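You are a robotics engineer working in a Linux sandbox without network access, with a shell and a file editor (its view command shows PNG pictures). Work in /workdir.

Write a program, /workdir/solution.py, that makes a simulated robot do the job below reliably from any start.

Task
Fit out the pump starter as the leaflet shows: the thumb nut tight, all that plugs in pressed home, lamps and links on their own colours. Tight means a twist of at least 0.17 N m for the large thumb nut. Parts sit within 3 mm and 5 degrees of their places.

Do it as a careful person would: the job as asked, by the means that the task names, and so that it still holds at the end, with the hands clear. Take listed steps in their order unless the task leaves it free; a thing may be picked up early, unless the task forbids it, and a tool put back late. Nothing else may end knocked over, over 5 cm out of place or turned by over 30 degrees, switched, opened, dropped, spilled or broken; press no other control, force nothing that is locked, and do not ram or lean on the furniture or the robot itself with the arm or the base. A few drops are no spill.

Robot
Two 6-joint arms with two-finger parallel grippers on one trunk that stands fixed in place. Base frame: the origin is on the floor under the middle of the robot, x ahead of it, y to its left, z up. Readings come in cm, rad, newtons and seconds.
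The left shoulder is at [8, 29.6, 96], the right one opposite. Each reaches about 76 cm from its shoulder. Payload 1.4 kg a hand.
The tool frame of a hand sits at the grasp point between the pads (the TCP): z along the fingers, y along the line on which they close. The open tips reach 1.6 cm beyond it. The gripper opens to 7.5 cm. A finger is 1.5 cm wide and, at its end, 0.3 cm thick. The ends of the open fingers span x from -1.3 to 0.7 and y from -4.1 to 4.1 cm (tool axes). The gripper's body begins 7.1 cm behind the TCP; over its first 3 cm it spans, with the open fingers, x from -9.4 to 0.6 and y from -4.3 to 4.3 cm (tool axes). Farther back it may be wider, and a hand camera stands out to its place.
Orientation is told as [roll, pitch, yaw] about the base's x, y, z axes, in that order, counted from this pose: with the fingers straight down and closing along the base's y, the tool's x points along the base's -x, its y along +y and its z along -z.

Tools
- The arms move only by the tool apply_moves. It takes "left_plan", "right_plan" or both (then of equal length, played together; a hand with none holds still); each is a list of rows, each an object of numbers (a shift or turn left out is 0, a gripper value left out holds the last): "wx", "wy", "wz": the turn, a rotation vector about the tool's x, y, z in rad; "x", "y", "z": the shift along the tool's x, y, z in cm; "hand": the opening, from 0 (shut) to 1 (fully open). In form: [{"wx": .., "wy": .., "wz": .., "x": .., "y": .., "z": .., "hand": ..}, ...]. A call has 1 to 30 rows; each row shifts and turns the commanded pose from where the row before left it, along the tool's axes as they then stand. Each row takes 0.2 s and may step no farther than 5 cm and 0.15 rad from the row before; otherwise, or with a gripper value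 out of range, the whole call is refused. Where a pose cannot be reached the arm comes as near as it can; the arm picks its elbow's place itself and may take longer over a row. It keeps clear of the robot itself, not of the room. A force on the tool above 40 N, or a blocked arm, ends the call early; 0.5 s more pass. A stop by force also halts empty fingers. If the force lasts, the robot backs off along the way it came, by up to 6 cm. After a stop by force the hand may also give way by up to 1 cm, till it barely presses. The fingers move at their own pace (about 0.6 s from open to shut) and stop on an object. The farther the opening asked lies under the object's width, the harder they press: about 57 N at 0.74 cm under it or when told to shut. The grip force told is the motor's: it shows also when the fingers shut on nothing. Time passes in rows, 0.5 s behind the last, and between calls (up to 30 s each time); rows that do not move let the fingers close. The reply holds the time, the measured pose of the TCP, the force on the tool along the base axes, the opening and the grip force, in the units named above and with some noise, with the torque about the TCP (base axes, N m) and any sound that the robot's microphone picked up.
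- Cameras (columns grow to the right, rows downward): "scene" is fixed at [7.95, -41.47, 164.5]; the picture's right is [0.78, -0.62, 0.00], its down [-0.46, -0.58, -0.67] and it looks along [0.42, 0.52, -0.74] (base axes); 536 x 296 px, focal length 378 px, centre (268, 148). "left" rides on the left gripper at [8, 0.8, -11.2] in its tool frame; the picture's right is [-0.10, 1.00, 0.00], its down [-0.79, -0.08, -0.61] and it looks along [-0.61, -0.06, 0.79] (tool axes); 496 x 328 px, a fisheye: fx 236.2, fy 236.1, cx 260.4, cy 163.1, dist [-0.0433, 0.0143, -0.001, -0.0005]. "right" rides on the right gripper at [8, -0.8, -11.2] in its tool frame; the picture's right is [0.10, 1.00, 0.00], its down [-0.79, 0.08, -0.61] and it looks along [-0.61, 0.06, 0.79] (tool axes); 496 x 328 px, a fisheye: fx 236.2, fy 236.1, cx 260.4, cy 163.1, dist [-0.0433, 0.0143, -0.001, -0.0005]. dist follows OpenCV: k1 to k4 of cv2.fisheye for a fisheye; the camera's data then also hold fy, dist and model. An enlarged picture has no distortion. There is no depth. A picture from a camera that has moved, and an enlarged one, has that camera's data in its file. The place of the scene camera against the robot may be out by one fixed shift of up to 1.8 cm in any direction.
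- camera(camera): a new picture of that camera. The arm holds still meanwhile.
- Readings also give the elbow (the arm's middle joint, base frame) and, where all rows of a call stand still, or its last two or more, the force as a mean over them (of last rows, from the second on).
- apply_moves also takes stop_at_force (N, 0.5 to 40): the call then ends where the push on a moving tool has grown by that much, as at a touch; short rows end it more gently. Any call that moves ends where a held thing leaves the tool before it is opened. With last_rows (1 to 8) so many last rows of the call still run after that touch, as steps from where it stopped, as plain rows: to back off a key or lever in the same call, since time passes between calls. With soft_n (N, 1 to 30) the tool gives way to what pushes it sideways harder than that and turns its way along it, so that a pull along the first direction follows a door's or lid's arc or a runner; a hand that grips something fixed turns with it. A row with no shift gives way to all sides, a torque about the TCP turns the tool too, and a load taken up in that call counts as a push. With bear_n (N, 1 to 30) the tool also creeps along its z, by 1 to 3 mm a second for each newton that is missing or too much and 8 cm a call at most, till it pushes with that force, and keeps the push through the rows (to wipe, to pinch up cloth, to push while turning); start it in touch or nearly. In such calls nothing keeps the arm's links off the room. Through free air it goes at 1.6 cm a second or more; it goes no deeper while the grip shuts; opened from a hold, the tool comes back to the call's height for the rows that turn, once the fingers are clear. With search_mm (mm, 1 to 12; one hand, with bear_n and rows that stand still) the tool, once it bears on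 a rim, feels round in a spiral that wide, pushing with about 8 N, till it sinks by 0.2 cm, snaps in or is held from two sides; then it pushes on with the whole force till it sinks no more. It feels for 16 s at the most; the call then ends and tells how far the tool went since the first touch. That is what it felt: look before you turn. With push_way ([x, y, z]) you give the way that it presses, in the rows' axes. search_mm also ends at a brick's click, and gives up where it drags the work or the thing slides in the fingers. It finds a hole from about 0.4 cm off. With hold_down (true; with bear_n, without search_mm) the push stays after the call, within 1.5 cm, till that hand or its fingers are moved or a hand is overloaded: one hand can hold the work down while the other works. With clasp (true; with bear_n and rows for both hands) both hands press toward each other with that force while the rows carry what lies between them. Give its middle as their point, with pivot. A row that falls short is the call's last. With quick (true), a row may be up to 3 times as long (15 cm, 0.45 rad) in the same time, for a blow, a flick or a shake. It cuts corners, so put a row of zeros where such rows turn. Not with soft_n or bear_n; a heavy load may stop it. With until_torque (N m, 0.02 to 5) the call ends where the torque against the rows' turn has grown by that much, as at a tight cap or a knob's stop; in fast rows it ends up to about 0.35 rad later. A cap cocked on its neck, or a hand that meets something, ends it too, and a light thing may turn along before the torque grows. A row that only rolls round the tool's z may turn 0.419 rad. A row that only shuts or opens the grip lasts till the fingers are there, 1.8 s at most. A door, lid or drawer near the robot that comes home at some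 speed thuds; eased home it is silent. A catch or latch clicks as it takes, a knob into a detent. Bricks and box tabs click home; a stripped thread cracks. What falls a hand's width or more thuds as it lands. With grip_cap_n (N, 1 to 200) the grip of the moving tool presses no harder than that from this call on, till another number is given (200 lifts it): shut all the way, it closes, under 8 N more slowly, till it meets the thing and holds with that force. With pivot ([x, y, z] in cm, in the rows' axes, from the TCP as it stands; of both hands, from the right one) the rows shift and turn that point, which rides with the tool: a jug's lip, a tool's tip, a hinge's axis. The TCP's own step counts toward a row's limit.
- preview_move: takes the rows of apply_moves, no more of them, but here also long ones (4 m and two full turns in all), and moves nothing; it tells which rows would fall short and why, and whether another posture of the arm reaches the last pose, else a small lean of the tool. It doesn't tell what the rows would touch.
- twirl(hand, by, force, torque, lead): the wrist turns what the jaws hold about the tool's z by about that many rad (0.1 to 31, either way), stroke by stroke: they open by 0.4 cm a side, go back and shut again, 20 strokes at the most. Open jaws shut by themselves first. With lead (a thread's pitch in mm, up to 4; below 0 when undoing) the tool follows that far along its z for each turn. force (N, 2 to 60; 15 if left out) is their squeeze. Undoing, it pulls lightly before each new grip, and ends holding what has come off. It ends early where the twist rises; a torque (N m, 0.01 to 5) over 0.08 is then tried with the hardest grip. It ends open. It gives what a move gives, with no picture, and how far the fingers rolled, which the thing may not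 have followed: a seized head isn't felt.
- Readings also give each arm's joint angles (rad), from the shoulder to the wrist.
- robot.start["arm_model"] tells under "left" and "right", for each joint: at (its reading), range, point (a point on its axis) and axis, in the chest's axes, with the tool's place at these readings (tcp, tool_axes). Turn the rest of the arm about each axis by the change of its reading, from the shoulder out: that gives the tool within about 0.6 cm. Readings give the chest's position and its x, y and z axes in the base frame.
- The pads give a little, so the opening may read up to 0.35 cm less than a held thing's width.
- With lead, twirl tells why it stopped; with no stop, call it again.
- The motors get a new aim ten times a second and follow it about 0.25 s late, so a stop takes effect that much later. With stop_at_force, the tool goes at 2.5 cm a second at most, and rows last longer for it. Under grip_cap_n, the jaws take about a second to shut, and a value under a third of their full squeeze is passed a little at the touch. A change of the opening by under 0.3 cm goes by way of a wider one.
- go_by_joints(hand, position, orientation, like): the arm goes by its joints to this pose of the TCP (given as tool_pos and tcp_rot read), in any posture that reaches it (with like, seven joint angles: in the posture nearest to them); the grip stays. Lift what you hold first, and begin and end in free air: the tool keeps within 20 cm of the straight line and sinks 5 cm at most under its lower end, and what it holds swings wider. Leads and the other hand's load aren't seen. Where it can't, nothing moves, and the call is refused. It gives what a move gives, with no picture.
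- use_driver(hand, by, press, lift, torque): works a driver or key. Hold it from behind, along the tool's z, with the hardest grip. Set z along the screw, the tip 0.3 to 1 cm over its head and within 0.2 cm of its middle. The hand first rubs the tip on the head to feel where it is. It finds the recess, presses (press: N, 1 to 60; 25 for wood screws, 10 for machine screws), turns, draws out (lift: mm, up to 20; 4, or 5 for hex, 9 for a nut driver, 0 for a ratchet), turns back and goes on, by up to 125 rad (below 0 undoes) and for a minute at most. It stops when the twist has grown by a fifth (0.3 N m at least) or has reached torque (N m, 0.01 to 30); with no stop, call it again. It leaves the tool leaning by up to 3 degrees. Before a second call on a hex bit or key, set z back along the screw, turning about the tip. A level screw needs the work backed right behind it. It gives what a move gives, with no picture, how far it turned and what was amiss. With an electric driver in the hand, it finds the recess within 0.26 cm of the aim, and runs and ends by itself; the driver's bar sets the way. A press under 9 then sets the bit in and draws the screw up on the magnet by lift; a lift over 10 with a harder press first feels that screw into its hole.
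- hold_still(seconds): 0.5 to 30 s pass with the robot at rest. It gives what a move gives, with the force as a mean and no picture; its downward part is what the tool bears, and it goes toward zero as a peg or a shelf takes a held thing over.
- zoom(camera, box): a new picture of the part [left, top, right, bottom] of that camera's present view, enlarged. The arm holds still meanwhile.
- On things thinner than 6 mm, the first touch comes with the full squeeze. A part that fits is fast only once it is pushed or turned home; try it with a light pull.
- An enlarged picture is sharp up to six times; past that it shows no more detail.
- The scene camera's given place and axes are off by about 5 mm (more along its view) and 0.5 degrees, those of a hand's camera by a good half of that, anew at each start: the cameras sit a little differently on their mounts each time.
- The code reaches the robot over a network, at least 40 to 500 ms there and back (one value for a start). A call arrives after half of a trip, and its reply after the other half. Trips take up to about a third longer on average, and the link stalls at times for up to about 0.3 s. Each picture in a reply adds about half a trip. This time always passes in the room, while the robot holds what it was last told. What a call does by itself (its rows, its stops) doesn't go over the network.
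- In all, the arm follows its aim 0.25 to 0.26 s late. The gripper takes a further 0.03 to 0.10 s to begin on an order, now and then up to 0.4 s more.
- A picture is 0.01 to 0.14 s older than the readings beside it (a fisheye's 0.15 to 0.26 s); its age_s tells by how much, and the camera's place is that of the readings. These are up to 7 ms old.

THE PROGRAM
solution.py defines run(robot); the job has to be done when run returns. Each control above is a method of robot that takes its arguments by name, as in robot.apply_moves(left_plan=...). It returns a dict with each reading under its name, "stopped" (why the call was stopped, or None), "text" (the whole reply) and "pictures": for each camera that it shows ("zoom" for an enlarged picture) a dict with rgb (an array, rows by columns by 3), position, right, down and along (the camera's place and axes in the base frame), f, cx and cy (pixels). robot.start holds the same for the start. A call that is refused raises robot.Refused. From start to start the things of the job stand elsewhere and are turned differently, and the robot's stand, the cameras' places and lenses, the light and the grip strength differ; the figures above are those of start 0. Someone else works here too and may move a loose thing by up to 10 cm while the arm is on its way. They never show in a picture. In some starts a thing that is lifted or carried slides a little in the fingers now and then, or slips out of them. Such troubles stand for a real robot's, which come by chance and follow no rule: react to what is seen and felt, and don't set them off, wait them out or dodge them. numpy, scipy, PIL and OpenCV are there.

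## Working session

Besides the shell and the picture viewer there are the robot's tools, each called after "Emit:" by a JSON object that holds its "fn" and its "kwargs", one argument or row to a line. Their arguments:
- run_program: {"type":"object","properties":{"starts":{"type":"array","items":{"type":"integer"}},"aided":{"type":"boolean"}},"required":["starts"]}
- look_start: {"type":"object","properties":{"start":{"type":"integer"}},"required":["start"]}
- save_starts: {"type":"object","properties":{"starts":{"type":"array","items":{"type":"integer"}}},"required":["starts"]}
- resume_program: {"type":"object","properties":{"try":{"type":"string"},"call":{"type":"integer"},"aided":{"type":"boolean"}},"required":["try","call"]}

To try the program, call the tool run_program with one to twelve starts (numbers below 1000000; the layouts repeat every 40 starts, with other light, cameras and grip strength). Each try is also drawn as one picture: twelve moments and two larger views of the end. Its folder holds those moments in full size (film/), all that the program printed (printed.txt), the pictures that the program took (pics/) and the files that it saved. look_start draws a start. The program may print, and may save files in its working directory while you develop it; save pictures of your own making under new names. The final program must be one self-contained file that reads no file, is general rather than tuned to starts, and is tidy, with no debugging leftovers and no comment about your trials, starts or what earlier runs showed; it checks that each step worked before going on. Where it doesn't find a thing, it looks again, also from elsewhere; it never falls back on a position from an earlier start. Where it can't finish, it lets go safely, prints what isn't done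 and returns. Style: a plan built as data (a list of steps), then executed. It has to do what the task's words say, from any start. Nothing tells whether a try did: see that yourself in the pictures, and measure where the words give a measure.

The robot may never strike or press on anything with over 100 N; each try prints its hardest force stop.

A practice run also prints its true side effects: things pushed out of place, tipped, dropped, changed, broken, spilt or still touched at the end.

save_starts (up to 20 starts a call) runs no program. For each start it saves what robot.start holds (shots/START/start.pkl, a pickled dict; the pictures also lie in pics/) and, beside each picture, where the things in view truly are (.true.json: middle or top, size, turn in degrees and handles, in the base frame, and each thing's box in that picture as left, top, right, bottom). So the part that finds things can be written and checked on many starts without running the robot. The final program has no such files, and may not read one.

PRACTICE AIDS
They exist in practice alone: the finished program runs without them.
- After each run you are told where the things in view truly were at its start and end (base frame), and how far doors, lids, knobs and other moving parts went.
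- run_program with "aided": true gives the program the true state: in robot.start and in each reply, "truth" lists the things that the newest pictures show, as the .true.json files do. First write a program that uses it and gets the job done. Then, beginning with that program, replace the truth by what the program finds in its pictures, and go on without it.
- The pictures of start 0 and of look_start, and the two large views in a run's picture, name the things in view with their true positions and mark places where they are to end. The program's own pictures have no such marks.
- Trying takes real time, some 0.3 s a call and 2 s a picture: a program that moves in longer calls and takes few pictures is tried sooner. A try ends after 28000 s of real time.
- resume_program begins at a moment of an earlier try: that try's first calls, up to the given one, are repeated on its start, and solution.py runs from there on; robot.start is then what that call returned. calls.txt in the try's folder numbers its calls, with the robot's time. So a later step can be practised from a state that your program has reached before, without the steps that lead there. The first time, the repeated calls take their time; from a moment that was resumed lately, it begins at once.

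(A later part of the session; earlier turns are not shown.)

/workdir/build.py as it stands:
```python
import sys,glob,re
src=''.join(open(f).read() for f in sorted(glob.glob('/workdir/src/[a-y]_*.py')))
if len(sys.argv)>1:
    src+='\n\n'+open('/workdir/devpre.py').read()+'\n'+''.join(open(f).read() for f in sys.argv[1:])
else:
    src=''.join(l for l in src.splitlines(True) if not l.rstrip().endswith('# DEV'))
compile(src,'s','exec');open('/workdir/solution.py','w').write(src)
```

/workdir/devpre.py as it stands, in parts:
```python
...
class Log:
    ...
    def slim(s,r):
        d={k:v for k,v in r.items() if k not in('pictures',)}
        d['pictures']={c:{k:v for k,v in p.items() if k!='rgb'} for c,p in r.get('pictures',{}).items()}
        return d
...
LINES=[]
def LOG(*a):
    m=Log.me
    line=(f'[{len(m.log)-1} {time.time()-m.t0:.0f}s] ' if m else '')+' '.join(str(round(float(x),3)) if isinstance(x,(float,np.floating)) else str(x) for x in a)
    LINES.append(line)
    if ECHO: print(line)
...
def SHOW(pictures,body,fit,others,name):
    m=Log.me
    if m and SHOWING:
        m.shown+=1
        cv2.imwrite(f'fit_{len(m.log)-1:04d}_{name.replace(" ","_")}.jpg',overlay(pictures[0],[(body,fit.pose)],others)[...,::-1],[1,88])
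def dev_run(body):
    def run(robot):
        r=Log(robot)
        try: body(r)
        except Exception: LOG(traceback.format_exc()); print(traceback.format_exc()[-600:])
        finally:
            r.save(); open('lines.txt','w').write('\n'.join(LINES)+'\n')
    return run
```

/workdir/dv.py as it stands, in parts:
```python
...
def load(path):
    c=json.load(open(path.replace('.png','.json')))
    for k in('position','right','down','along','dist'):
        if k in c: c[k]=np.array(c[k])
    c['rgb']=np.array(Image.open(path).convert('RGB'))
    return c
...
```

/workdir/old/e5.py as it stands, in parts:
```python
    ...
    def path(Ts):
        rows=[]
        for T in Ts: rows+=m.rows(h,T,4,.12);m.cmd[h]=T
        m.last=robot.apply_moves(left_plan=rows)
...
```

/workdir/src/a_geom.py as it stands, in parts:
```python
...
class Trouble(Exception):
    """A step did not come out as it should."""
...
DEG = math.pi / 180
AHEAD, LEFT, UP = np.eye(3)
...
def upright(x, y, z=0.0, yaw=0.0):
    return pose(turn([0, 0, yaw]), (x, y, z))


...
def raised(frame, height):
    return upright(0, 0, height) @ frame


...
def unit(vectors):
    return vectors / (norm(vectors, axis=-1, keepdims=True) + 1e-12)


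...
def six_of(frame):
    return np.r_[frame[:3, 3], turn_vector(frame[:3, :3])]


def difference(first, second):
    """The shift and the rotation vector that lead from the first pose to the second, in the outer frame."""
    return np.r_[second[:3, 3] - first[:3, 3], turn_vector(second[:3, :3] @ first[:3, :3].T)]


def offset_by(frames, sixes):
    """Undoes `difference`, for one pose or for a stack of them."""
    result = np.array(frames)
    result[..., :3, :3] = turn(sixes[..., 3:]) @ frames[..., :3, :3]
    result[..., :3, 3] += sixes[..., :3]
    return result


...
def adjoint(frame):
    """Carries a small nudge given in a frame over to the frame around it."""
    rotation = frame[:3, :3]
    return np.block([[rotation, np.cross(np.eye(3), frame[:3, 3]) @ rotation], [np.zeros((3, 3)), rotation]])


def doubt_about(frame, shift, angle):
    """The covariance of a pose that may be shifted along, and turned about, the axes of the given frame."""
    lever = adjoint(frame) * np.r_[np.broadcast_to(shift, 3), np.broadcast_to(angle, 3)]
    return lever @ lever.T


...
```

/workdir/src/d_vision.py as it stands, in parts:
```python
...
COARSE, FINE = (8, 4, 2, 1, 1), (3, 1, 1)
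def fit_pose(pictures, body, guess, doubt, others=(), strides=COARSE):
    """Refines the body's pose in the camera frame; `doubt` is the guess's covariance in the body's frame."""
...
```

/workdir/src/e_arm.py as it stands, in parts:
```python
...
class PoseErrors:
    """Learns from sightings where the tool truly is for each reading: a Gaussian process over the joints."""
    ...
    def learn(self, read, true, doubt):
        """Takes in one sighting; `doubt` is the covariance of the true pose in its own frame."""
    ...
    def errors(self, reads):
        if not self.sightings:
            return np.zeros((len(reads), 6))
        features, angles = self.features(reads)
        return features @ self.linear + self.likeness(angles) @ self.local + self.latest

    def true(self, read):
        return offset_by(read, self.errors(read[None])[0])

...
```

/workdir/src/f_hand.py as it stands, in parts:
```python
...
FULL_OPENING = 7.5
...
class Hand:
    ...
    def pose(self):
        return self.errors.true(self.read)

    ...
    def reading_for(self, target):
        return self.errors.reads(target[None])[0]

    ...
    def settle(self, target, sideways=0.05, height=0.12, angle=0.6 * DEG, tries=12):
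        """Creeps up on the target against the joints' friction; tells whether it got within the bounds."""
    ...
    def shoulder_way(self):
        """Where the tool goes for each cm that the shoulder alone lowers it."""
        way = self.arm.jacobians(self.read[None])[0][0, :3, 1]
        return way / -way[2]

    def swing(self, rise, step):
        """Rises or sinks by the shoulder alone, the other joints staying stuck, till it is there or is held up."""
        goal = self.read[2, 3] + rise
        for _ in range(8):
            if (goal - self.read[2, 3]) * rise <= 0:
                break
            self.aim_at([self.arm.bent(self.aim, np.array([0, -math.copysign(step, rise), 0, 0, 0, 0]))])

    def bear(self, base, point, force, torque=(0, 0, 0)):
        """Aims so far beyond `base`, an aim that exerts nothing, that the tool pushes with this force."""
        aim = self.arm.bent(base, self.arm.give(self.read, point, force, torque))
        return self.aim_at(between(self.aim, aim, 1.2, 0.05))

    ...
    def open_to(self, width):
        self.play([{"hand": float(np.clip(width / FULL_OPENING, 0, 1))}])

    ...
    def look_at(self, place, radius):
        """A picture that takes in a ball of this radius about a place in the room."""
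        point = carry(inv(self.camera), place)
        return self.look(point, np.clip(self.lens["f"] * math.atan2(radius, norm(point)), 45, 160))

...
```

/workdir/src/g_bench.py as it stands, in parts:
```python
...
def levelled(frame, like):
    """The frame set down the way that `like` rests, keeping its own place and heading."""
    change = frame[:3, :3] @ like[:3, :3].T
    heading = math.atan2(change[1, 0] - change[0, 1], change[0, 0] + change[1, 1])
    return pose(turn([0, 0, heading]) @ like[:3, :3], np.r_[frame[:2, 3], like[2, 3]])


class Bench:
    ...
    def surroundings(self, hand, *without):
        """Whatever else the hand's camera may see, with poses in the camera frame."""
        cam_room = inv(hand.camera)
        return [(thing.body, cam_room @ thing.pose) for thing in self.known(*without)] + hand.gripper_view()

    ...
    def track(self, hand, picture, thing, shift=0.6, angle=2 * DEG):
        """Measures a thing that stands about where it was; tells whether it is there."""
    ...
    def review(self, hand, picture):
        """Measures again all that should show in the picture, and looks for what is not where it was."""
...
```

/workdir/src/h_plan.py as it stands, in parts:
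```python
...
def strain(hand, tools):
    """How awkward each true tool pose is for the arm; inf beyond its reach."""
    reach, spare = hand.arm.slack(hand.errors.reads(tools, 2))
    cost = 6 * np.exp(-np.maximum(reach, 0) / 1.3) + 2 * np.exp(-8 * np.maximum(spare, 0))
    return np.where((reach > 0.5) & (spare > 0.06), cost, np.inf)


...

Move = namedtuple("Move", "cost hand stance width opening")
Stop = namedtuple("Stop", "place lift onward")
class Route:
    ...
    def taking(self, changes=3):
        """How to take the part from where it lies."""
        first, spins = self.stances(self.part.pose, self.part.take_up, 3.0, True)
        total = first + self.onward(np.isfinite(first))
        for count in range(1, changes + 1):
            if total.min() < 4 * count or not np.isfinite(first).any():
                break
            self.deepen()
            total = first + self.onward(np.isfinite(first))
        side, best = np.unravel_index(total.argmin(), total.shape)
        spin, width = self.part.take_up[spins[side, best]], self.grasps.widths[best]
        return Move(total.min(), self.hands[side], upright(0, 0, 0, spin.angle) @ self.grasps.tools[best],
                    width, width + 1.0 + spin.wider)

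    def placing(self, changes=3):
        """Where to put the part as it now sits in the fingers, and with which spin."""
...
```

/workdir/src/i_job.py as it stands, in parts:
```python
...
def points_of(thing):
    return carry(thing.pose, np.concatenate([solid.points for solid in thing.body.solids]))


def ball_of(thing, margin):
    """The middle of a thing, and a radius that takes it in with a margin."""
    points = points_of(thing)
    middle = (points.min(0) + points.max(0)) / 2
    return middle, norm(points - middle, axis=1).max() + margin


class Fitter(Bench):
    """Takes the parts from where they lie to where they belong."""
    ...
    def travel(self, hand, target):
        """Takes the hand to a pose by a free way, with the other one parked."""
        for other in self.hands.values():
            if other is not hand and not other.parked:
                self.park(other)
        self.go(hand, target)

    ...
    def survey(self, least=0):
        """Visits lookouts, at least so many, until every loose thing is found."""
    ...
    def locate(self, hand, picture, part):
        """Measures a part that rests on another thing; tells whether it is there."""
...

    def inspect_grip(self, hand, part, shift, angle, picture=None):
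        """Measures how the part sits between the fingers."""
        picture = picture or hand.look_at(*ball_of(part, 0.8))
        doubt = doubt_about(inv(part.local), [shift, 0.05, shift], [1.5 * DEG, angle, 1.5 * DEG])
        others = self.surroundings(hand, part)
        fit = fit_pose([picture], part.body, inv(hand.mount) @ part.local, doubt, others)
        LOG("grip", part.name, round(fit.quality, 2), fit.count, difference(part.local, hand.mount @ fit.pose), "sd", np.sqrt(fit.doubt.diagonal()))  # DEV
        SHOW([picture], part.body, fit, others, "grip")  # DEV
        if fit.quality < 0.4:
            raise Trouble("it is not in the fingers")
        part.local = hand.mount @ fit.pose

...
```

```bash
cd /workdir; python - <<'E'
s=open('src/i_job.py').read()
a=s.index('    def inspect_grip'); 
s=s[:a]+'''    def inspect_grip(self, hand, part, picture=None):
        """Measures how the part sits between the fingers; tells by how much it has slid."""
        self.feel_grip(hand, part)
        picture = picture or hand.look_at(*ball_of(part, 0.8))
        others, before, fits = self.surroundings(hand, part), part.local, []
        for shift, angle, strides in ((0.15, 3 * DEG, FINE), (0.3, 8 * DEG, COARSE), (0.8, 25 * DEG, (16, 12) + COARSE)):
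            doubt = doubt_about(inv(before), [shift, 0.05, shift], [1.5 * DEG, angle, 1.5 * DEG])
            fits.append(fit_pose([picture], part.body, inv(hand.mount) @ before, doubt, others, strides))
            if fits[-1].quality > 0.7:
                break
        fit = max(enumerate(fits), key=lambda item: item[1].quality - 0.08 * item[0])[1]
        LOG("grip", part.name, [round(f.quality, 2) for f in fits], fit.count, difference(before, hand.mount @ fit.pose))  # DEV
        SHOW([picture], part.body, fit, others, "grip")  # DEV
        if fit.quality > 0.4:
            part.local = hand.mount @ fit.pose
        change = difference(before, part.local)
        return norm(change[:3]) + 2 * norm(change[3:])

    def feel_grip(self, hand, part):
        if hand.width < 0.45:
            part.holder = part.local = None
            raise Trouble("it has slipped out of the fingers")

    def sight(self, hand, part, closely=False):
        """Measures the held part against the board; tells by how much it has slid in the fingers."""
        self.feel_grip(hand, part)
        picture = hand.look_at(*ball_of(part, 5.5))
        if not self.track(hand, picture, self.board):
            picture = hand.look_at(*ball_of(self.board, 0))
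            self.track(hand, picture, self.board, 1.5)
        return self.inspect_grip(hand, part, None if closely else picture)

    def approach(self, part):
        """Brings a hand over the part, planning anew until the plan agrees with what the hand sees there."""
        above = None
        for _ in range(4):
            self.survey()
            if part.pose is None:
                raise Trouble("it is nowhere to be seen")
            route = self.route(part)
            move = route.taking()
            LOG("taking", part.name, move.cost, move.hand.side, len(route.stops), six_of(part.pose @ move.stance))  # DEV
            if not np.isfinite(move.cost):
                raise Trouble("no grasp leads to its place")
            hand, tool = move.hand, part.pose @ move.stance
            change = difference(tool, above) if above is not None and not hand.parked else np.full(6, np.inf)
            if norm(change[:3]) < 2.5 and norm(change[3:]) < 25 * DEG:
                return route, move
            above = tool
            self.travel(hand, self.viewpoint(hand, raised(tool, points_of(part)[:, 2].max() + 5.5 - tool[2, 3])))
            hand.open_to(FULL_OPENING)
            self.review(hand, hand.look_at(*ball_of(part, 11.0)))
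        raise Trouble("it does not stay in one place")

    def viewpoint(self, hand, tool):
        """The pose itself, or one drawn back toward the shoulder as far as reach demands."""
        for pull in np.arange(0, 8, 0.5):
            drawn = upright(*(pull * unit(hand.arm.base[:2] - tool[:2, 3]))) @ tool
            if strain(hand, drawn[None])[0] < 1.2:
                return drawn
        return tool

    def take(self, part, move):
        hand = move.hand

        def stance(height):
            return raised(part.pose @ move.stance, height)

        hover = points_of(part)[:, 2].max() + 2.2 - stance(0)[2, 3]
        hand.open_to(min(move.opening + 0.4, FULL_OPENING))
        hand.settle(stance(hover), 0.3, 0.7, 2 * DEG)
        hand.move(stance(0.9), 0.7)
        hand.settle(stance(0.5), 0.25, 0.5, 2 * DEG)
        picture = hand.look_at(*ball_of(part, 4.0))
        if not (self.track(hand, picture, part) if part.holder is None else
                self.track(hand, picture, part.holder) and self.locate(hand, picture, part)):
            raise Trouble("it is not where it was")
        hand.settle(stance(0), 0.1, 0.1, 1 * DEG)
        LOG("settled", difference(stance(0), hand.pose))  # DEV
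        start = hand.pose
        held = inv(start) @ part.pose @ move.swivel
        hand.open_to(0)
        LOG("closed", hand.width, move.width, hand.reply[hand.side + "_grip_force"], difference(start, hand.pose))  # DEV
        if abs(hand.width - move.width + 0.1) > 0.5:
            raise Trouble("the fingers did not close on it")
        part.holder, part.local = hand, held
        hand.swing(0.15, 0.01)
        hand.move(raised(start, 3.0), 0.4)
        LOG("lifted", difference(start, hand.pose))  # DEV
        self.inspect_grip(hand, part)

    def bring(self, part, route):
        """Carries the held part to just above its next stop; returns that stop and the part's pose there."""
        hand = part.holder
        for _ in range(3):
            stop, spin = route.placing()
            self.travel(hand, raised(stop.place @ spin, stop.lift + 2) @ inv(part.local))
            if self.sight(hand, part) < 0.3:
                break
        return stop, stop.place @ spin

    def lower(self, hand, part, place, height):
        """Lines the part up over its place and lowers it to this height; returns the aim's lead in free air."""
        def entry(above):
            return upright(*(-above * hand.shoulder_way())) @ raised(place, height) @ inv(part.local)

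        hand.settle(entry(0.6), 0.15, 0.25, 1.5 * DEG)
        self.sight(hand, part, True)
        hand.settle(entry(0.3), 0.07, 0.15, 0.8 * DEG)
        LOG("lined up", difference(place, part.pose))  # DEV
        lead = difference(hand.read, hand.aim)
        hand.swing(place[2, 3] + height - 0.1 - part.pose[2, 3], 0.007)
        LOG("lowered", difference(place, part.pose))  # DEV
        return lead

    def press(self, hand, part, place, lead, force):
        """Presses the part down along the line to its place; returns how high above that it still is."""
        base = offset_by(hand.reading_for(raised(place, part.pose[2, 3] - place[2, 3]) @ inv(part.local)), lead)
        hand.bear(base, (hand.read @ part.local)[:3, 3], -force * UP)
        LOG("press", force, difference(place, part.pose), hand.force, hand.reply[hand.side + "_torque"])  # DEV
        return part.pose[2, 3] - place[2, 3]

    def ease(self, hand, lead):
        hand.bear(offset_by(hand.read, lead), hand.read[:3, 3], 0 * UP)

    def release(self, hand, part, holder, local):
        hand.open_to(hand.width + 1.2)
        part.holder, part.local = holder, local
        hand.swing(0.15, 0.01)
        hand.move(raised(hand.pose, points_of(part)[:, 2].max() + 3.5 - hand.pose[2, 3]), 0.6)

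    def lay(self, part, place):
        """Leaves the part at a stopover."""
        hand = part.holder
        lead = self.lower(hand, part, place, 0.05)
        self.press(hand, part, place, lead, 2)
        self.ease(hand, lead)
        self.release(hand, part, None, levelled(part.pose, place))

    def insert(self, part, place, forces):
        """Sets the held part into its seat and presses with each force in turn, as long as it has found its way."""
        hand = part.holder
        for _ in range(4):
            lead = self.lower(hand, part, place, part.travel - 0.05)
            for force in forces:
                if self.press(hand, part, place, lead, force) > part.travel - 0.1 and force >= 12:
                    break
            self.ease(hand, lead)
            self.sight(hand, part)
            LOG("at", difference(place, part.pose))  # DEV
            if part.pose[2, 3] - place[2, 3] < 0.3:
                return self.release(hand, part, self.board, part.seat)
            hand.swing(0.2, 0.01)
        raise Trouble("it does not go into its place")

    def stand(self, part, place):
        self.insert(part, place, (3, 6, 9))

    def plug(self, part, place):
        self.insert(part, place, (4, 8, 12, 17, 22, 27))

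    def confirm(self, hand, part):
        """Tells whether the part shows in its seat, and takes note of where it is if not."""
        picture = hand.look_at(*ball_of(part, 4.0))
        self.track(hand, picture, self.board)
        seat = self.board.pose @ part.seat
        fit = self.fit(hand, [picture], part, seat, [0.15, 0.15, 0.4], 3 * DEG)
        error = difference(seat, hand.camera @ fit.pose)
        LOG("confirm", part.name, round(fit.quality, 2), fit.count, error)  # DEV
        SHOW([picture], part.body, fit, self.surroundings(hand, part), "confirm")  # DEV
        return fit.quality > 0.4 and norm(error[:3]) < 0.25

    def install(self, part, finish):
        """Takes the part, by way of stopovers if need be, to its seat, where `finish` fits it."""
        while part.holder is not self.board:
            route, move = self.approach(part)
            self.take(part, move)
            CHECK(self, "held")  # DEV
            stop, place = self.bring(part, route)
            if stop is route.stops[0]:
                finish(self, part, place)
            else:
                self.lay(part, place)
            CHECK(self, "put")  # DEV
        self.confirm(move.hand, part)
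'''
open('src/i_job.py','w').write(s)
s=open('src/h_plan.py').read()
s=s.replace('"cost hand stance width opening")','"cost hand stance swivel width opening")')
s=s.replace('''        return Move(total.min(), self.hands[side], upright(0, 0, 0, spin.angle) @ self.grasps.tools[best],
                    width, width + 1.0 + spin.wider)''','''        swivel = upright(0, 0, 0, spin.angle)
        return Move(total.min(), self.hands[side], swivel @ self.grasps.tools[best], swivel, width, width + 1.0 + spin.wider)''')
open('src/h_plan.py','w').write(s)
s=open('devpre.py').read()
s=s.replace("def dev_run(body):",'''BASE=0
def CHECK(f,tag):
    m=Log.me
    if not m: return
    n=len(m.log)-1+BASE
    def hn(h): return None if h is None else h.side if isinstance(h,Hand) else h.name
    st={'start':getattr(f,'start0',m.start),'things':{k:(hn(t.holder),t.local) for k,t in f.things.items()},'votes':f.table_votes.astype(np.float16),
        'hands':{s:{k:v for k,v in h.__dict__.items() if k not in('robot','arm','errors','lens','reply')}|{'sightings':h.errors.sightings,'reply':m.slim(h.reply)} for s,h in f.hands.items()}}
    pickle.dump(st,open(f'state_{n:04d}.pkl','wb')); LOG('CHECK',tag,n)
    open('lines.txt','w').write('\\n'.join(LINES)+'\\n')
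def restore(r,path):
    global BASE
    st=pickle.load(open(path,'rb')); BASE=int(path[-8:-4]); r.start=st['start']; f=Fitter(r); f.start0=st['start']
    for k,(h,l) in st['things'].items():
        f.things[k].holder=None if h is None else f.hands.get(h) or f.things[h]; f.things[k].local=l
    f.table_votes=st['votes'].astype(np.float32)
    for s,d in st['hands'].items():
        h=f.hands[s]; si=d.pop('sightings'); h.__dict__.update(d)
        if si:
            h.errors.sightings=si[:-1]; rd,e,db=si[-1]; true=offset_by(rd,e); lv=inv(adjoint(pose(true[:3,:3])))
            h.errors.learn(rd.copy(),true,lv@(db-PoseErrors.NOISE)@lv.T)
    return f
def dev_run(body):''')
s=s.replace("f'[{len(m.log)-1} {time","f'[{len(m.log)-1+BASE} {time").replace("f'fit_{len(m.log)-1:04d}","f'fit_{len(m.log)-1+BASE:04d}")
open('devpre.py','w').write(s)
E
cat > x1.py <<'E'
def body(r):
    f=Fitter(r); f.survey(4); CHECK(f,'surveyed')
    for name in ('first fuse carrier','second fuse carrier','first relay','second relay','green lamp','yellow lamp','red lamp','blue link','yellow link','red link'):
        f.install(f.things[name],Fitter.plug)
run=dev_run(body)
E
python build.py x1.py
```

```text
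(no output)
```

Emit:
{"fn": "run_program", "kwargs": {
  "starts": [1,2,3,4]
}}

```text
start 1: the program ran to its end; ended at 151 s after 92 calls; force stops 0; side effects: none; picture: runs/014_start1/film.png
truly, at the start (base frame, cm): start capacitor middle [59.9, 27.9, 77.6], turned -93.0 degrees; run capacitor middle [69.0, 26.8, 77.6], turned -87.0 degrees; capacitor strap middle [69.1, -15.7, 76.0], turned -108.0 degrees; fuse carrier middle [50.1, 34.4, 76.5], turned -86.0 degrees; plug-in relay middle [42.4, 33.8, 76.7], turned -86.0 degrees; fuse carrier middle [50.5, 28.8, 76.5], turned -86.0 degrees; plug-in relay middle [42.8, 28.2, 76.7], turned -86.0 degrees; red pilot lamp middle [47.1, -10.0, 76.3], turned -77.0 degrees; red link plug middle [42.3, -15.8, 76.2], turned -77.0 degrees; yellow pilot lamp middle [48.1, -14.3, 76.3], turned -77.0 degrees; yellow link plug middle [40.3, -6.8, 76.2], turned -77.0 degrees; green pilot lamp middle [46.2, -5.7, 76.3], turned -77.0 degrees; blue link plug middle [41.3, -11.3, 76.2], turned -77.0 degrees; large thumb nut middle [60.7, -16.1, 74.7], turned -85.0 degrees; brown mailer left front ear middle [41.8, -39.5, 74.1], turned to -0.0 degrees (shut 90.0, open 0.0); fuse block middle [46.7, 31.3, 74.7], turned -86.0 degrees
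truly, at the end (base frame, cm): start capacitor middle [59.9, 27.9, 77.6], turned -93.0 degrees; run capacitor middle [69.0, 26.8, 77.6], turned -87.0 degrees; capacitor strap middle [69.1, -15.7, 76.0], turned -108.0 degrees; fuse carrier middle [50.1, 34.4, 76.5], turned -86.0 degrees; plug-in relay middle [42.4, 33.8, 76.7], turned -86.0 degrees; fuse carrier middle [64.3, 3.8, 77.5], turned -90.0 degrees; plug-in relay middle [42.8, 28.2, 76.7], turned -86.0 degrees; red pilot lamp middle [47.1, -10.0, 76.3], turned -77.0 degrees; red link plug middle [42.3, -15.8, 76.2], turned -77.0 degrees; yellow pilot lamp middle [48.1, -14.3, 76.3], turned -77.0 degrees; yellow link plug middle [40.3, -6.8, 76.2], turned -77.0 degrees; green pilot lamp middle [46.2, -5.7, 76.3], turned -77.0 degrees; blue link plug middle [41.3, -11.3, 76.2], turned -77.0 degrees; large thumb nut middle [60.7, -16.1, 74.7], turned -85.0 degrees; fuse block middle [46.7, 31.3, 74.7], turned -86.0 degrees; brown mailer left front ear middle [41.8, -39.5, 74.1], turned to -0.0 degrees (shut 90.0, open 0.0)
truly, parts that move: brown mailer left front ear turns from 90 (shut) to 0 (open) degrees: -0 at the start, -0 to -0 on the way, -0 at the end; brown mailer left inner wall turns from 90 (shut) to 0 (open) degrees: 0 at the start, 0 to 0 on the way, 0 at the end
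Traceback (most recent call last):
  File "solution.py", line 1686, in run
    try: body(r)
         ~~~~^^^
  File "solution.py", line 1695, in body
    f.install(f.things[name],Fitter.plug)
    ~~~~~~~~~^^^^^^^^^^^^^^^^^^^^^^^^^^^^
  File "solution.py", line 1609, in install
    self.take(part, move)
    ~~~~~~~~~^^^^^^^^^^^^
  File "solution.py", line 1509, in take
    raise Trouble("it is not where it was")
<run_path>.Trouble: it is not where it was

start 2: the program ran to its end; ended at 72 s after 40 calls; force stops 0; side effects: none; picture: runs/014_start2/film.png
truly, at the start (base frame, cm): start capacitor middle [58.1, 38.5, 77.6], turned -73.0 degrees; run capacitor middle [65.7, 31.8, 77.6], turned -104.0 degrees; capacitor strap middle [66.7, -9.9, 76.0], turned -115.0 degrees; fuse carrier middle [50.7, 29.8, 76.5], turned -55.0 degrees; plug-in relay middle [44.3, 25.4, 76.7], turned -55.0 degrees; fuse carrier middle [53.9, 25.2, 76.5], turned -55.0 degrees; plug-in relay middle [47.5, 20.8, 76.7], turned -55.0 degrees; red pilot lamp middle [52.7, -15.4, 76.3], turned -86.0 degrees; red link plug middle [47.1, -20.4, 76.2], turned -86.0 degrees; yellow pilot lamp middle [53.1, -19.8, 76.3], turned -86.0 degrees; yellow link plug middle [46.4, -11.3, 76.2], turned -86.0 degrees; green pilot lamp middle [52.4, -11.0, 76.3], turned -86.0 degrees; blue link plug middle [46.8, -15.9, 76.2], turned -86.0 degrees; large thumb nut middle [59.3, -8.6, 74.7], turned -105.0 degrees; fuse block middle [49.4, 25.5, 74.7], turned -55.0 degrees; lamp block middle [49.8, -15.6, 74.7], turned -86.0 degrees
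truly, at the end (base frame, cm): start capacitor middle [58.1, 38.5, 77.6], turned -73.0 degrees; run capacitor middle [65.7, 31.8, 77.6], turned -104.0 degrees; capacitor strap middle [66.7, -9.9, 76.0], turned -115.0 degrees; fuse carrier middle [50.7, 29.8, 76.5], turned -55.0 degrees; plug-in relay middle [44.3, 25.4, 76.7], turned -55.0 degrees; fuse carrier middle [53.9, 25.2, 76.5], turned -55.0 degrees; plug-in relay middle [47.5, 20.8, 76.7], turned -55.0 degrees; red pilot lamp middle [52.7, -15.4, 76.3], turned -86.0 degrees; red link plug middle [47.1, -20.4, 76.2], turned -86.0 degrees; yellow pilot lamp middle [53.1, -19.8, 76.3], turned -86.0 degrees; yellow link plug middle [46.4, -11.3, 76.2], turned -86.0 degrees; green pilot lamp middle [52.4, -11.0, 76.3], turned -86.0 degrees; blue link plug middle [46.8, -15.9, 76.2], turned -86.0 degrees; large thumb nut middle [59.3, -8.6, 74.7], turned -105.0 degrees; fuse block middle [49.4, 25.5, 74.7], turned -55.0 degrees; brown mailer left front ear middle [41.8, -39.5, 74.1], turned to -0.0 degrees (shut 90.0, open 0.0)
truly, parts that move: brown mailer left front ear turns from 90 (shut) to 0 (open) degrees: -0 at the start, -0 to -0 on the way, -0 at the end; brown mailer left inner wall turns from 90 (shut) to 0 (open) degrees: 0 at the start, 0 to 0 on the way, 0 at the end
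Traceback (most recent call last):
  File "solution.py", line 1686, in run
    try: body(r)
         ~~~~^^^
  File "solution.py", line 1695, in body
    f.install(f.things[name],Fitter.plug)
    ~~~~~~~~~^^^^^^^^^^^^^^^^^^^^^^^^^^^^
  File "solution.py", line 1609, in install
    self.take(part, move)
    ~~~~~~~~~^^^^^^^^^^^^
  File "solution.py", line 1509, in take
    raise Trouble("it is not where it was")
<run_path>.Trouble: it is not where it was

start 3: the program ran to its end; ended at 144 s after 90 calls; force stops 0; side effects: none; picture: runs/014_start3/film.png
truly, at the start (base frame, cm): start capacitor middle [74.2, 30.3, 77.6], turned -57.0 degrees; run capacitor middle [64.5, 24.3, 77.6], turned -66.0 degrees; capacitor strap middle [65.2, -10.3, 76.0], turned -85.0 degrees; fuse carrier middle [49.0, 33.3, 76.5], turned -104.0 degrees; plug-in relay middle [41.4, 35.2, 76.7], turned -104.0 degrees; fuse carrier middle [47.6, 27.8, 76.5], turned -104.0 degrees; plug-in relay middle [40.0, 29.8, 76.7], turned -104.0 degrees; red pilot lamp middle [51.0, -11.2, 76.3], turned -95.0 degrees; red link plug middle [44.7, -15.3, 76.2], turned -95.0 degrees; yellow pilot lamp middle [50.6, -15.6, 76.3], turned -95.0 degrees; yellow link plug middle [45.5, -6.1, 76.2], turned -95.0 degrees; green pilot lamp middle [51.4, -6.8, 76.3], turned -95.0 degrees; blue link plug middle [45.1, -10.7, 76.2], turned -95.0 degrees; large thumb nut middle [57.9, -14.5, 74.7], turned -52.0 degrees; brown mailer left front ear middle [41.8, -39.5, 74.1], turned to -0.0 degrees (shut 90.0, open 0.0); fuse block middle [44.8, 31.4, 74.7], turned -104.0 degrees
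truly, at the end (base frame, cm): start capacitor middle [74.2, 30.3, 77.6], turned -57.0 degrees; run capacitor middle [64.5, 24.3, 77.6], turned -66.0 degrees; capacitor strap middle [65.2, -10.3, 76.0], turned -85.0 degrees; fuse carrier middle [49.0, 33.3, 76.5], turned -104.0 degrees; plug-in relay middle [41.4, 35.2, 76.7], turned -104.0 degrees; fuse carrier middle [64.3, 3.8, 77.5], turned -90.0 degrees; plug-in relay middle [40.1, 29.8, 76.7], turned -104.0 degrees; red pilot lamp middle [51.0, -11.2, 76.3], turned -95.0 degrees; red link plug middle [44.7, -15.3, 76.2], turned -95.0 degrees; yellow pilot lamp middle [50.6, -15.6, 76.3], turned -95.0 degrees; yellow link plug middle [45.5, -6.1, 76.2], turned -95.0 degrees; green pilot lamp middle [51.4, -6.8, 76.3], turned -95.0 degrees; blue link plug middle [45.1, -10.7, 76.2], turned -95.0 degrees; large thumb nut middle [57.9, -14.5, 74.7], turned -52.0 degrees; fuse block middle [44.8, 31.4, 74.7], turned -104.0 degrees; brown mailer left front ear middle [41.8, -39.5, 74.1], turned to -0.0 degrees (shut 90.0, open 0.0)
truly, parts that move: brown mailer left front ear turns from 90 (shut) to 0 (open) degrees: -0 at the start, -0 to -0 on the way, -0 at the end; brown mailer left inner wall turns from 90 (shut) to 0 (open) degrees: 0 at the start, 0 to 0 on the way, 0 at the end
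Traceback (most recent call last):
  File "solution.py", line 1686, in run
    try: body(r)
         ~~~~^^^
  File "solution.py", line 1695, in body
    f.install(f.things[name],Fitter.plug)
    ~~~~~~~~~^^^^^^^^^^^^^^^^^^^^^^^^^^^^
  File "solution.py", line 1609, in install
    self.take(part, move)
    ~~~~~~~~~^^^^^^^^^^^^
  File "solution.py", line 1509, in take
    raise Trouble("it is not where it was")
<run_path>.Trouble: it is not where it was

start 4: the program ran to its end; ended at 546 s after 433 calls; force stops 0; side effects: ps link blue is still touched; picture: runs/014_start4/film.png
truly, at the start (base frame, cm): start capacitor middle [51.2, 32.7, 77.6], turned -108.0 degrees; run capacitor middle [64.8, 25.5, 77.6], turned -60.0 degrees; capacitor strap middle [66.4, -15.5, 76.0], turned -107.0 degrees; fuse carrier middle [47.3, 23.7, 76.5], turned -80.0 degrees; plug-in relay middle [39.6, 22.3, 76.7], turned -80.0 degrees; fuse carrier middle [48.3, 18.2, 76.5], turned -80.0 degrees; plug-in relay middle [40.6, 16.8, 76.7], turned -80.0 degrees; red pilot lamp middle [47.2, -1.8, 76.3], turned -65.0 degrees; red link plug middle [43.7, -8.5, 76.2], turned -65.0 degrees; yellow pilot lamp middle [49.1, -5.8, 76.3], turned -65.0 degrees; yellow link plug middle [39.8, -0.2, 76.2], turned -65.0 degrees; green pilot lamp middle [45.3, 2.2, 76.3], turned -65.0 degrees; blue link plug middle [41.8, -4.4, 76.2], turned -65.0 degrees; large thumb nut middle [59.2, -5.5, 74.7], turned -124.0 degrees; brown mailer left front ear middle [41.8, -39.5, 74.1], turned to -0.0 degrees (shut 90.0, open 0.0); fuse block middle [44.2, 20.3, 74.7], turned -80.0 degrees
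truly, at the end (base frame, cm): start capacitor middle [51.2, 32.7, 77.6], turned -108.0 degrees; run capacitor middle [64.8, 25.5, 77.6], turned -60.0 degrees; capacitor strap middle [66.4, -15.5, 76.0], turned -107.0 degrees; fuse carrier middle [64.3, -0.6, 77.5], turned -90.0 degrees; plug-in relay middle [58.9, 16.4, 77.7], turned -90.0 degrees; fuse carrier middle [64.3, 3.8, 77.5], turned -90.0 degrees; plug-in relay middle [58.8, 11.2, 77.8], turned -90.0 degrees; red pilot lamp middle [58.3, 6.4, 77.3], turned -41.0 degrees; red link plug middle [43.6, -8.5, 76.2], turned -66.0 degrees; yellow pilot lamp middle [58.3, 2.5, 77.3], turned -52.0 degrees; yellow link plug middle [39.8, -0.1, 76.2], turned -66.0 degrees; green pilot lamp middle [58.3, -1.4, 77.3], turned -81.0 degrees; blue link plug middle [41.7, -4.3, 76.2], turned -66.0 degrees; large thumb nut middle [59.2, -5.5, 74.7], turned -124.0 degrees; lamp block middle [44.4, -3.1, 74.7], turned -66.0 degrees; fuse block middle [44.4, 20.4, 74.7], turned -79.0 degrees
truly, parts that move: brown mailer left front ear turns from 90 (shut) to 0 (open) degrees: -0 at the start, -0 to -0 on the way, -0 at the end; brown mailer left inner wall turns from 90 (shut) to 0 (open) degrees: 0 at the start, 0 to 0 on the way, 0 at the end
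Traceback (most recent call last):
  File "solution.py", line 1686, in run
    try: body(r)
         ~~~~^^^
  File "solution.py", line 1695, in body
    f.install(f.things[name],Fitter.plug)
    ~~~~~~~~~^^^^^^^^^^^^^^^^^^^^^^^^^^^^
  File "solution.py", line 1609, in install
    self.take(part, move)
    ~~~~~~~~~^^^^^^^^^^^^
  File "solution.py", line 1517, in take
    raise Trouble("the fingers did not close on it")
<run_path>.Trouble: the fingers did not close on it
```

```bash
cd /workdir; cat > L <<'E'
#!/bin/bash
# L run start [grep pattern]
grep -vE '^ |^Trace|^$' runs/$(printf %03d $1)_start$2/lines.txt | grep -E "${3:-.}" | sed -E 's/ +/ /g; s/\[ /[/g; s/ \]/]/g; s/ [0-9]+s\]/]/; s/0\./\./g' | cut -c1-${W:-190}
E
chmod +x L; ./L 14 4 'taking|closed|lined|lowered|press|SAID|\] at |confirm|grip' | head -75; for s in 1 2 3; do ./L 14 $s | tail -6; done
```

```text
[30] taking first fuse carrier 2.58 left 1 [48.296 17.15 78.363 -.129 2.266 .06]
[35] taking first fuse carrier 2.554 left 1 [48.168 17.125 78.553 -.138 2.353 .057]
[45] closed 1.54 1.61 59.5 [.022 .038 -. -. . -.]
[52] grip first fuse carrier [np.float64(.78)] 122 [-.038 -.022 -.024 .003 -.005 -.003]
[55] grip first fuse carrier [np.float64(.72)] 39 [. .004 -.008 -.001 .001 .003]
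[60] grip first fuse carrier [np.float64(.88)] 120 [.015 -.009 -.003 .002 .006 -.002]
[72] lined up [.146 -.134 1.393 -.002 . -.003]
[79] lowered [-.04 .001 .682 .009 .009 -.002]
[80] press 4 [-.083 .01 .554 .003 .004 .002] [5.43 -2.67 2.38] [.05, .03, -.09]
[81] press 8 [-.215 -.016 .336 -.001 .007 -.002] [-.88 1.36 4.77] [-.01, -.12, -.04]
[82] press 12 [-.416 -.034 .017 -. .012 -.007] [3.5 -.8 1.1] [-.02, -.05, -.07]
[83] SAID ['stops so far: 1', 'stopped in row 5 (left hand): the arm was blocked; the commanded pose is now the measured one']
[83] press 17 [-.004 .053 .305 -. -.004 -.002] [-2.5 .4 1.8] [.01, -.12, -.01]
[84] SAID ['heard: snap', 'stops so far: 2', 'stopped in row 17 (left hand): the arm was blocked; the commanded pose is now the measured one']
[84] press 22 [-.109 -.001 -.091 -.014 -.004 -.003] [-5.5 5.3 .5] [-.02, -.11, .02]
[85] SAID ['stops so far: 3', 'stopped in row 20 (left hand): the arm was blocked; the commanded pose is now the measured one']
[85] press 27 [-.102 -.015 -.108 -.021 -.009 -.004] [-7. 5. 3.] [-.01, -.19, .09]
[86] SAID ['stops so far: 3']
[87] SAID ['stops so far: 3']
[88] grip first fuse carrier [np.float64(.87)] 33 [-.007 -.02 .002 .003 -.002 -.004]
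[88] at [-.016 -.007 -.022 -.022 -.004 -.003]
[89] SAID ['stops so far: 3']
[90] SAID ['stops so far: 3']
[91] SAID ['stops so far: 3']
[92] SAID ['stops so far: 3']
[93] SAID ['stops so far: 3']
[94] SAID ['stops so far: 3']
[95] SAID ['stops so far: 3']
[96] confirm first fuse carrier .81 60 [-.055 .035 .064 -.005 .019 -.006]
[96] taking second fuse carrier 3.555 left 1 [47.582 22.797 78.363 -.138 2.266 .064]
[97] SAID ['stops so far: 3']
[98] SAID ['stops so far: 3']
[99] SAID ['stops so far: 3']
[100] taking second fuse carrier 3.553 left 1 [47.578 22.897 78.363 -.132 2.266 .062]
[101] SAID ['stops so far: 3']
[102] SAID ['stops so far: 3']
[103] SAID ['stops so far: 3']
[104] SAID ['stops so far: 3']
[106] SAID ['stops so far: 3']
[107] SAID ['stops so far: 3']
[107] closed 1.5 1.61 59.3 [. .009 . -.001 -. -.001]
[108] SAID ['stops so far: 3']
[109] SAID ['stops so far: 3']
[110] SAID ['stops so far: 3']
[111] SAID ['stops so far: 3']
[112] SAID ['stops so far: 3']
[113] grip second fuse carrier [np.float64(.77)] 132 [-.11 .014 .067 . -.021 -.005]
[114] SAID ['stops so far: 3']
[115] SAID ['stops so far: 3']
[116] grip second fuse carrier [np.float64(.77)] 43 [.011 -.027 -.01 .007 -.003 -.004]
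[117] SAID ['stops so far: 3']
[118] SAID ['stops so far: 3']
[119] SAID ['stops so far: 3']
[120] SAID ['stops so far: 3']
[121] SAID ['stops so far: 3']
[122] SAID ['stops so far: 3']
[123] SAID ['stops so far: 3']
[124] SAID ['stops so far: 3']
[125] SAID ['stops so far: 3']
[127] grip second fuse carrier [np.float64(.73)] 113 [.063 -.012 -.043 .01 .013 .008]
[128] SAID ['stops so far: 3']
[129] SAID ['stops so far: 3']
[130] SAID ['stops so far: 3']
[130] lined up [-.018 -.004 1.079 . .005 .002]
[131] SAID ['stops so far: 3']
[132] SAID ['stops so far: 3']
[133] SAID ['stops so far: 3']
[134] SAID ['stops so far: 3']
[135] SAID ['stops so far: 3']
[136] SAID ['stops so far: 3']
[136] lowered [-.12 -.063 .742 . .005 -.002]
[137] SAID ['stops so far: 3']
[137] press 4 [-.153 -.099 .618 -.002 -.002 -.008] [3.64 -2.4 1.23] [.0, -.07, -.08]
[138] SAID ['stops so far: 3']
[138] press 8 [-.318 -.179 .431 -.003 .001 -.013] [1.34 . 3.86] [.02, -.13, -.11]
[90] SAID ['stops so far: 4']
[91] SAID ['stops so far: 4']
[92] track left fuse block .91 258 [-.005 -.069 -.068 . .002 -.]
[92] locate second fuse carrier .0 0 [. . . . -. .]
[92] Traceback (most recent call last):
<run_path>.Trouble: it is not where it was
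[35] track left start capacitor .76 16 [.22 -.155 -.099 .002 .004 .001]
[35] taking first fuse carrier 2.844 left 1 [54.069 25.79 77.415 -.672 2.098 .35]
[40] track left fuse block .84 262 [-.197 .047 -.115 .001 .001 .002]
[40] locate first fuse carrier .0 0 [. . -. . -. .]
[40] Traceback (most recent call last):
<run_path>.Trouble: it is not where it was
[88] SAID ['stops so far: 4']
[89] SAID ['stops so far: 4']
[90] track left fuse block .93 297 [-.04 .035 .038 -.001 -. .002]
[90] locate second fuse carrier .0 0 [. -. . -. -. .]
[90] Traceback (most recent call last):
<run_path>.Trouble: it is not where it was
```

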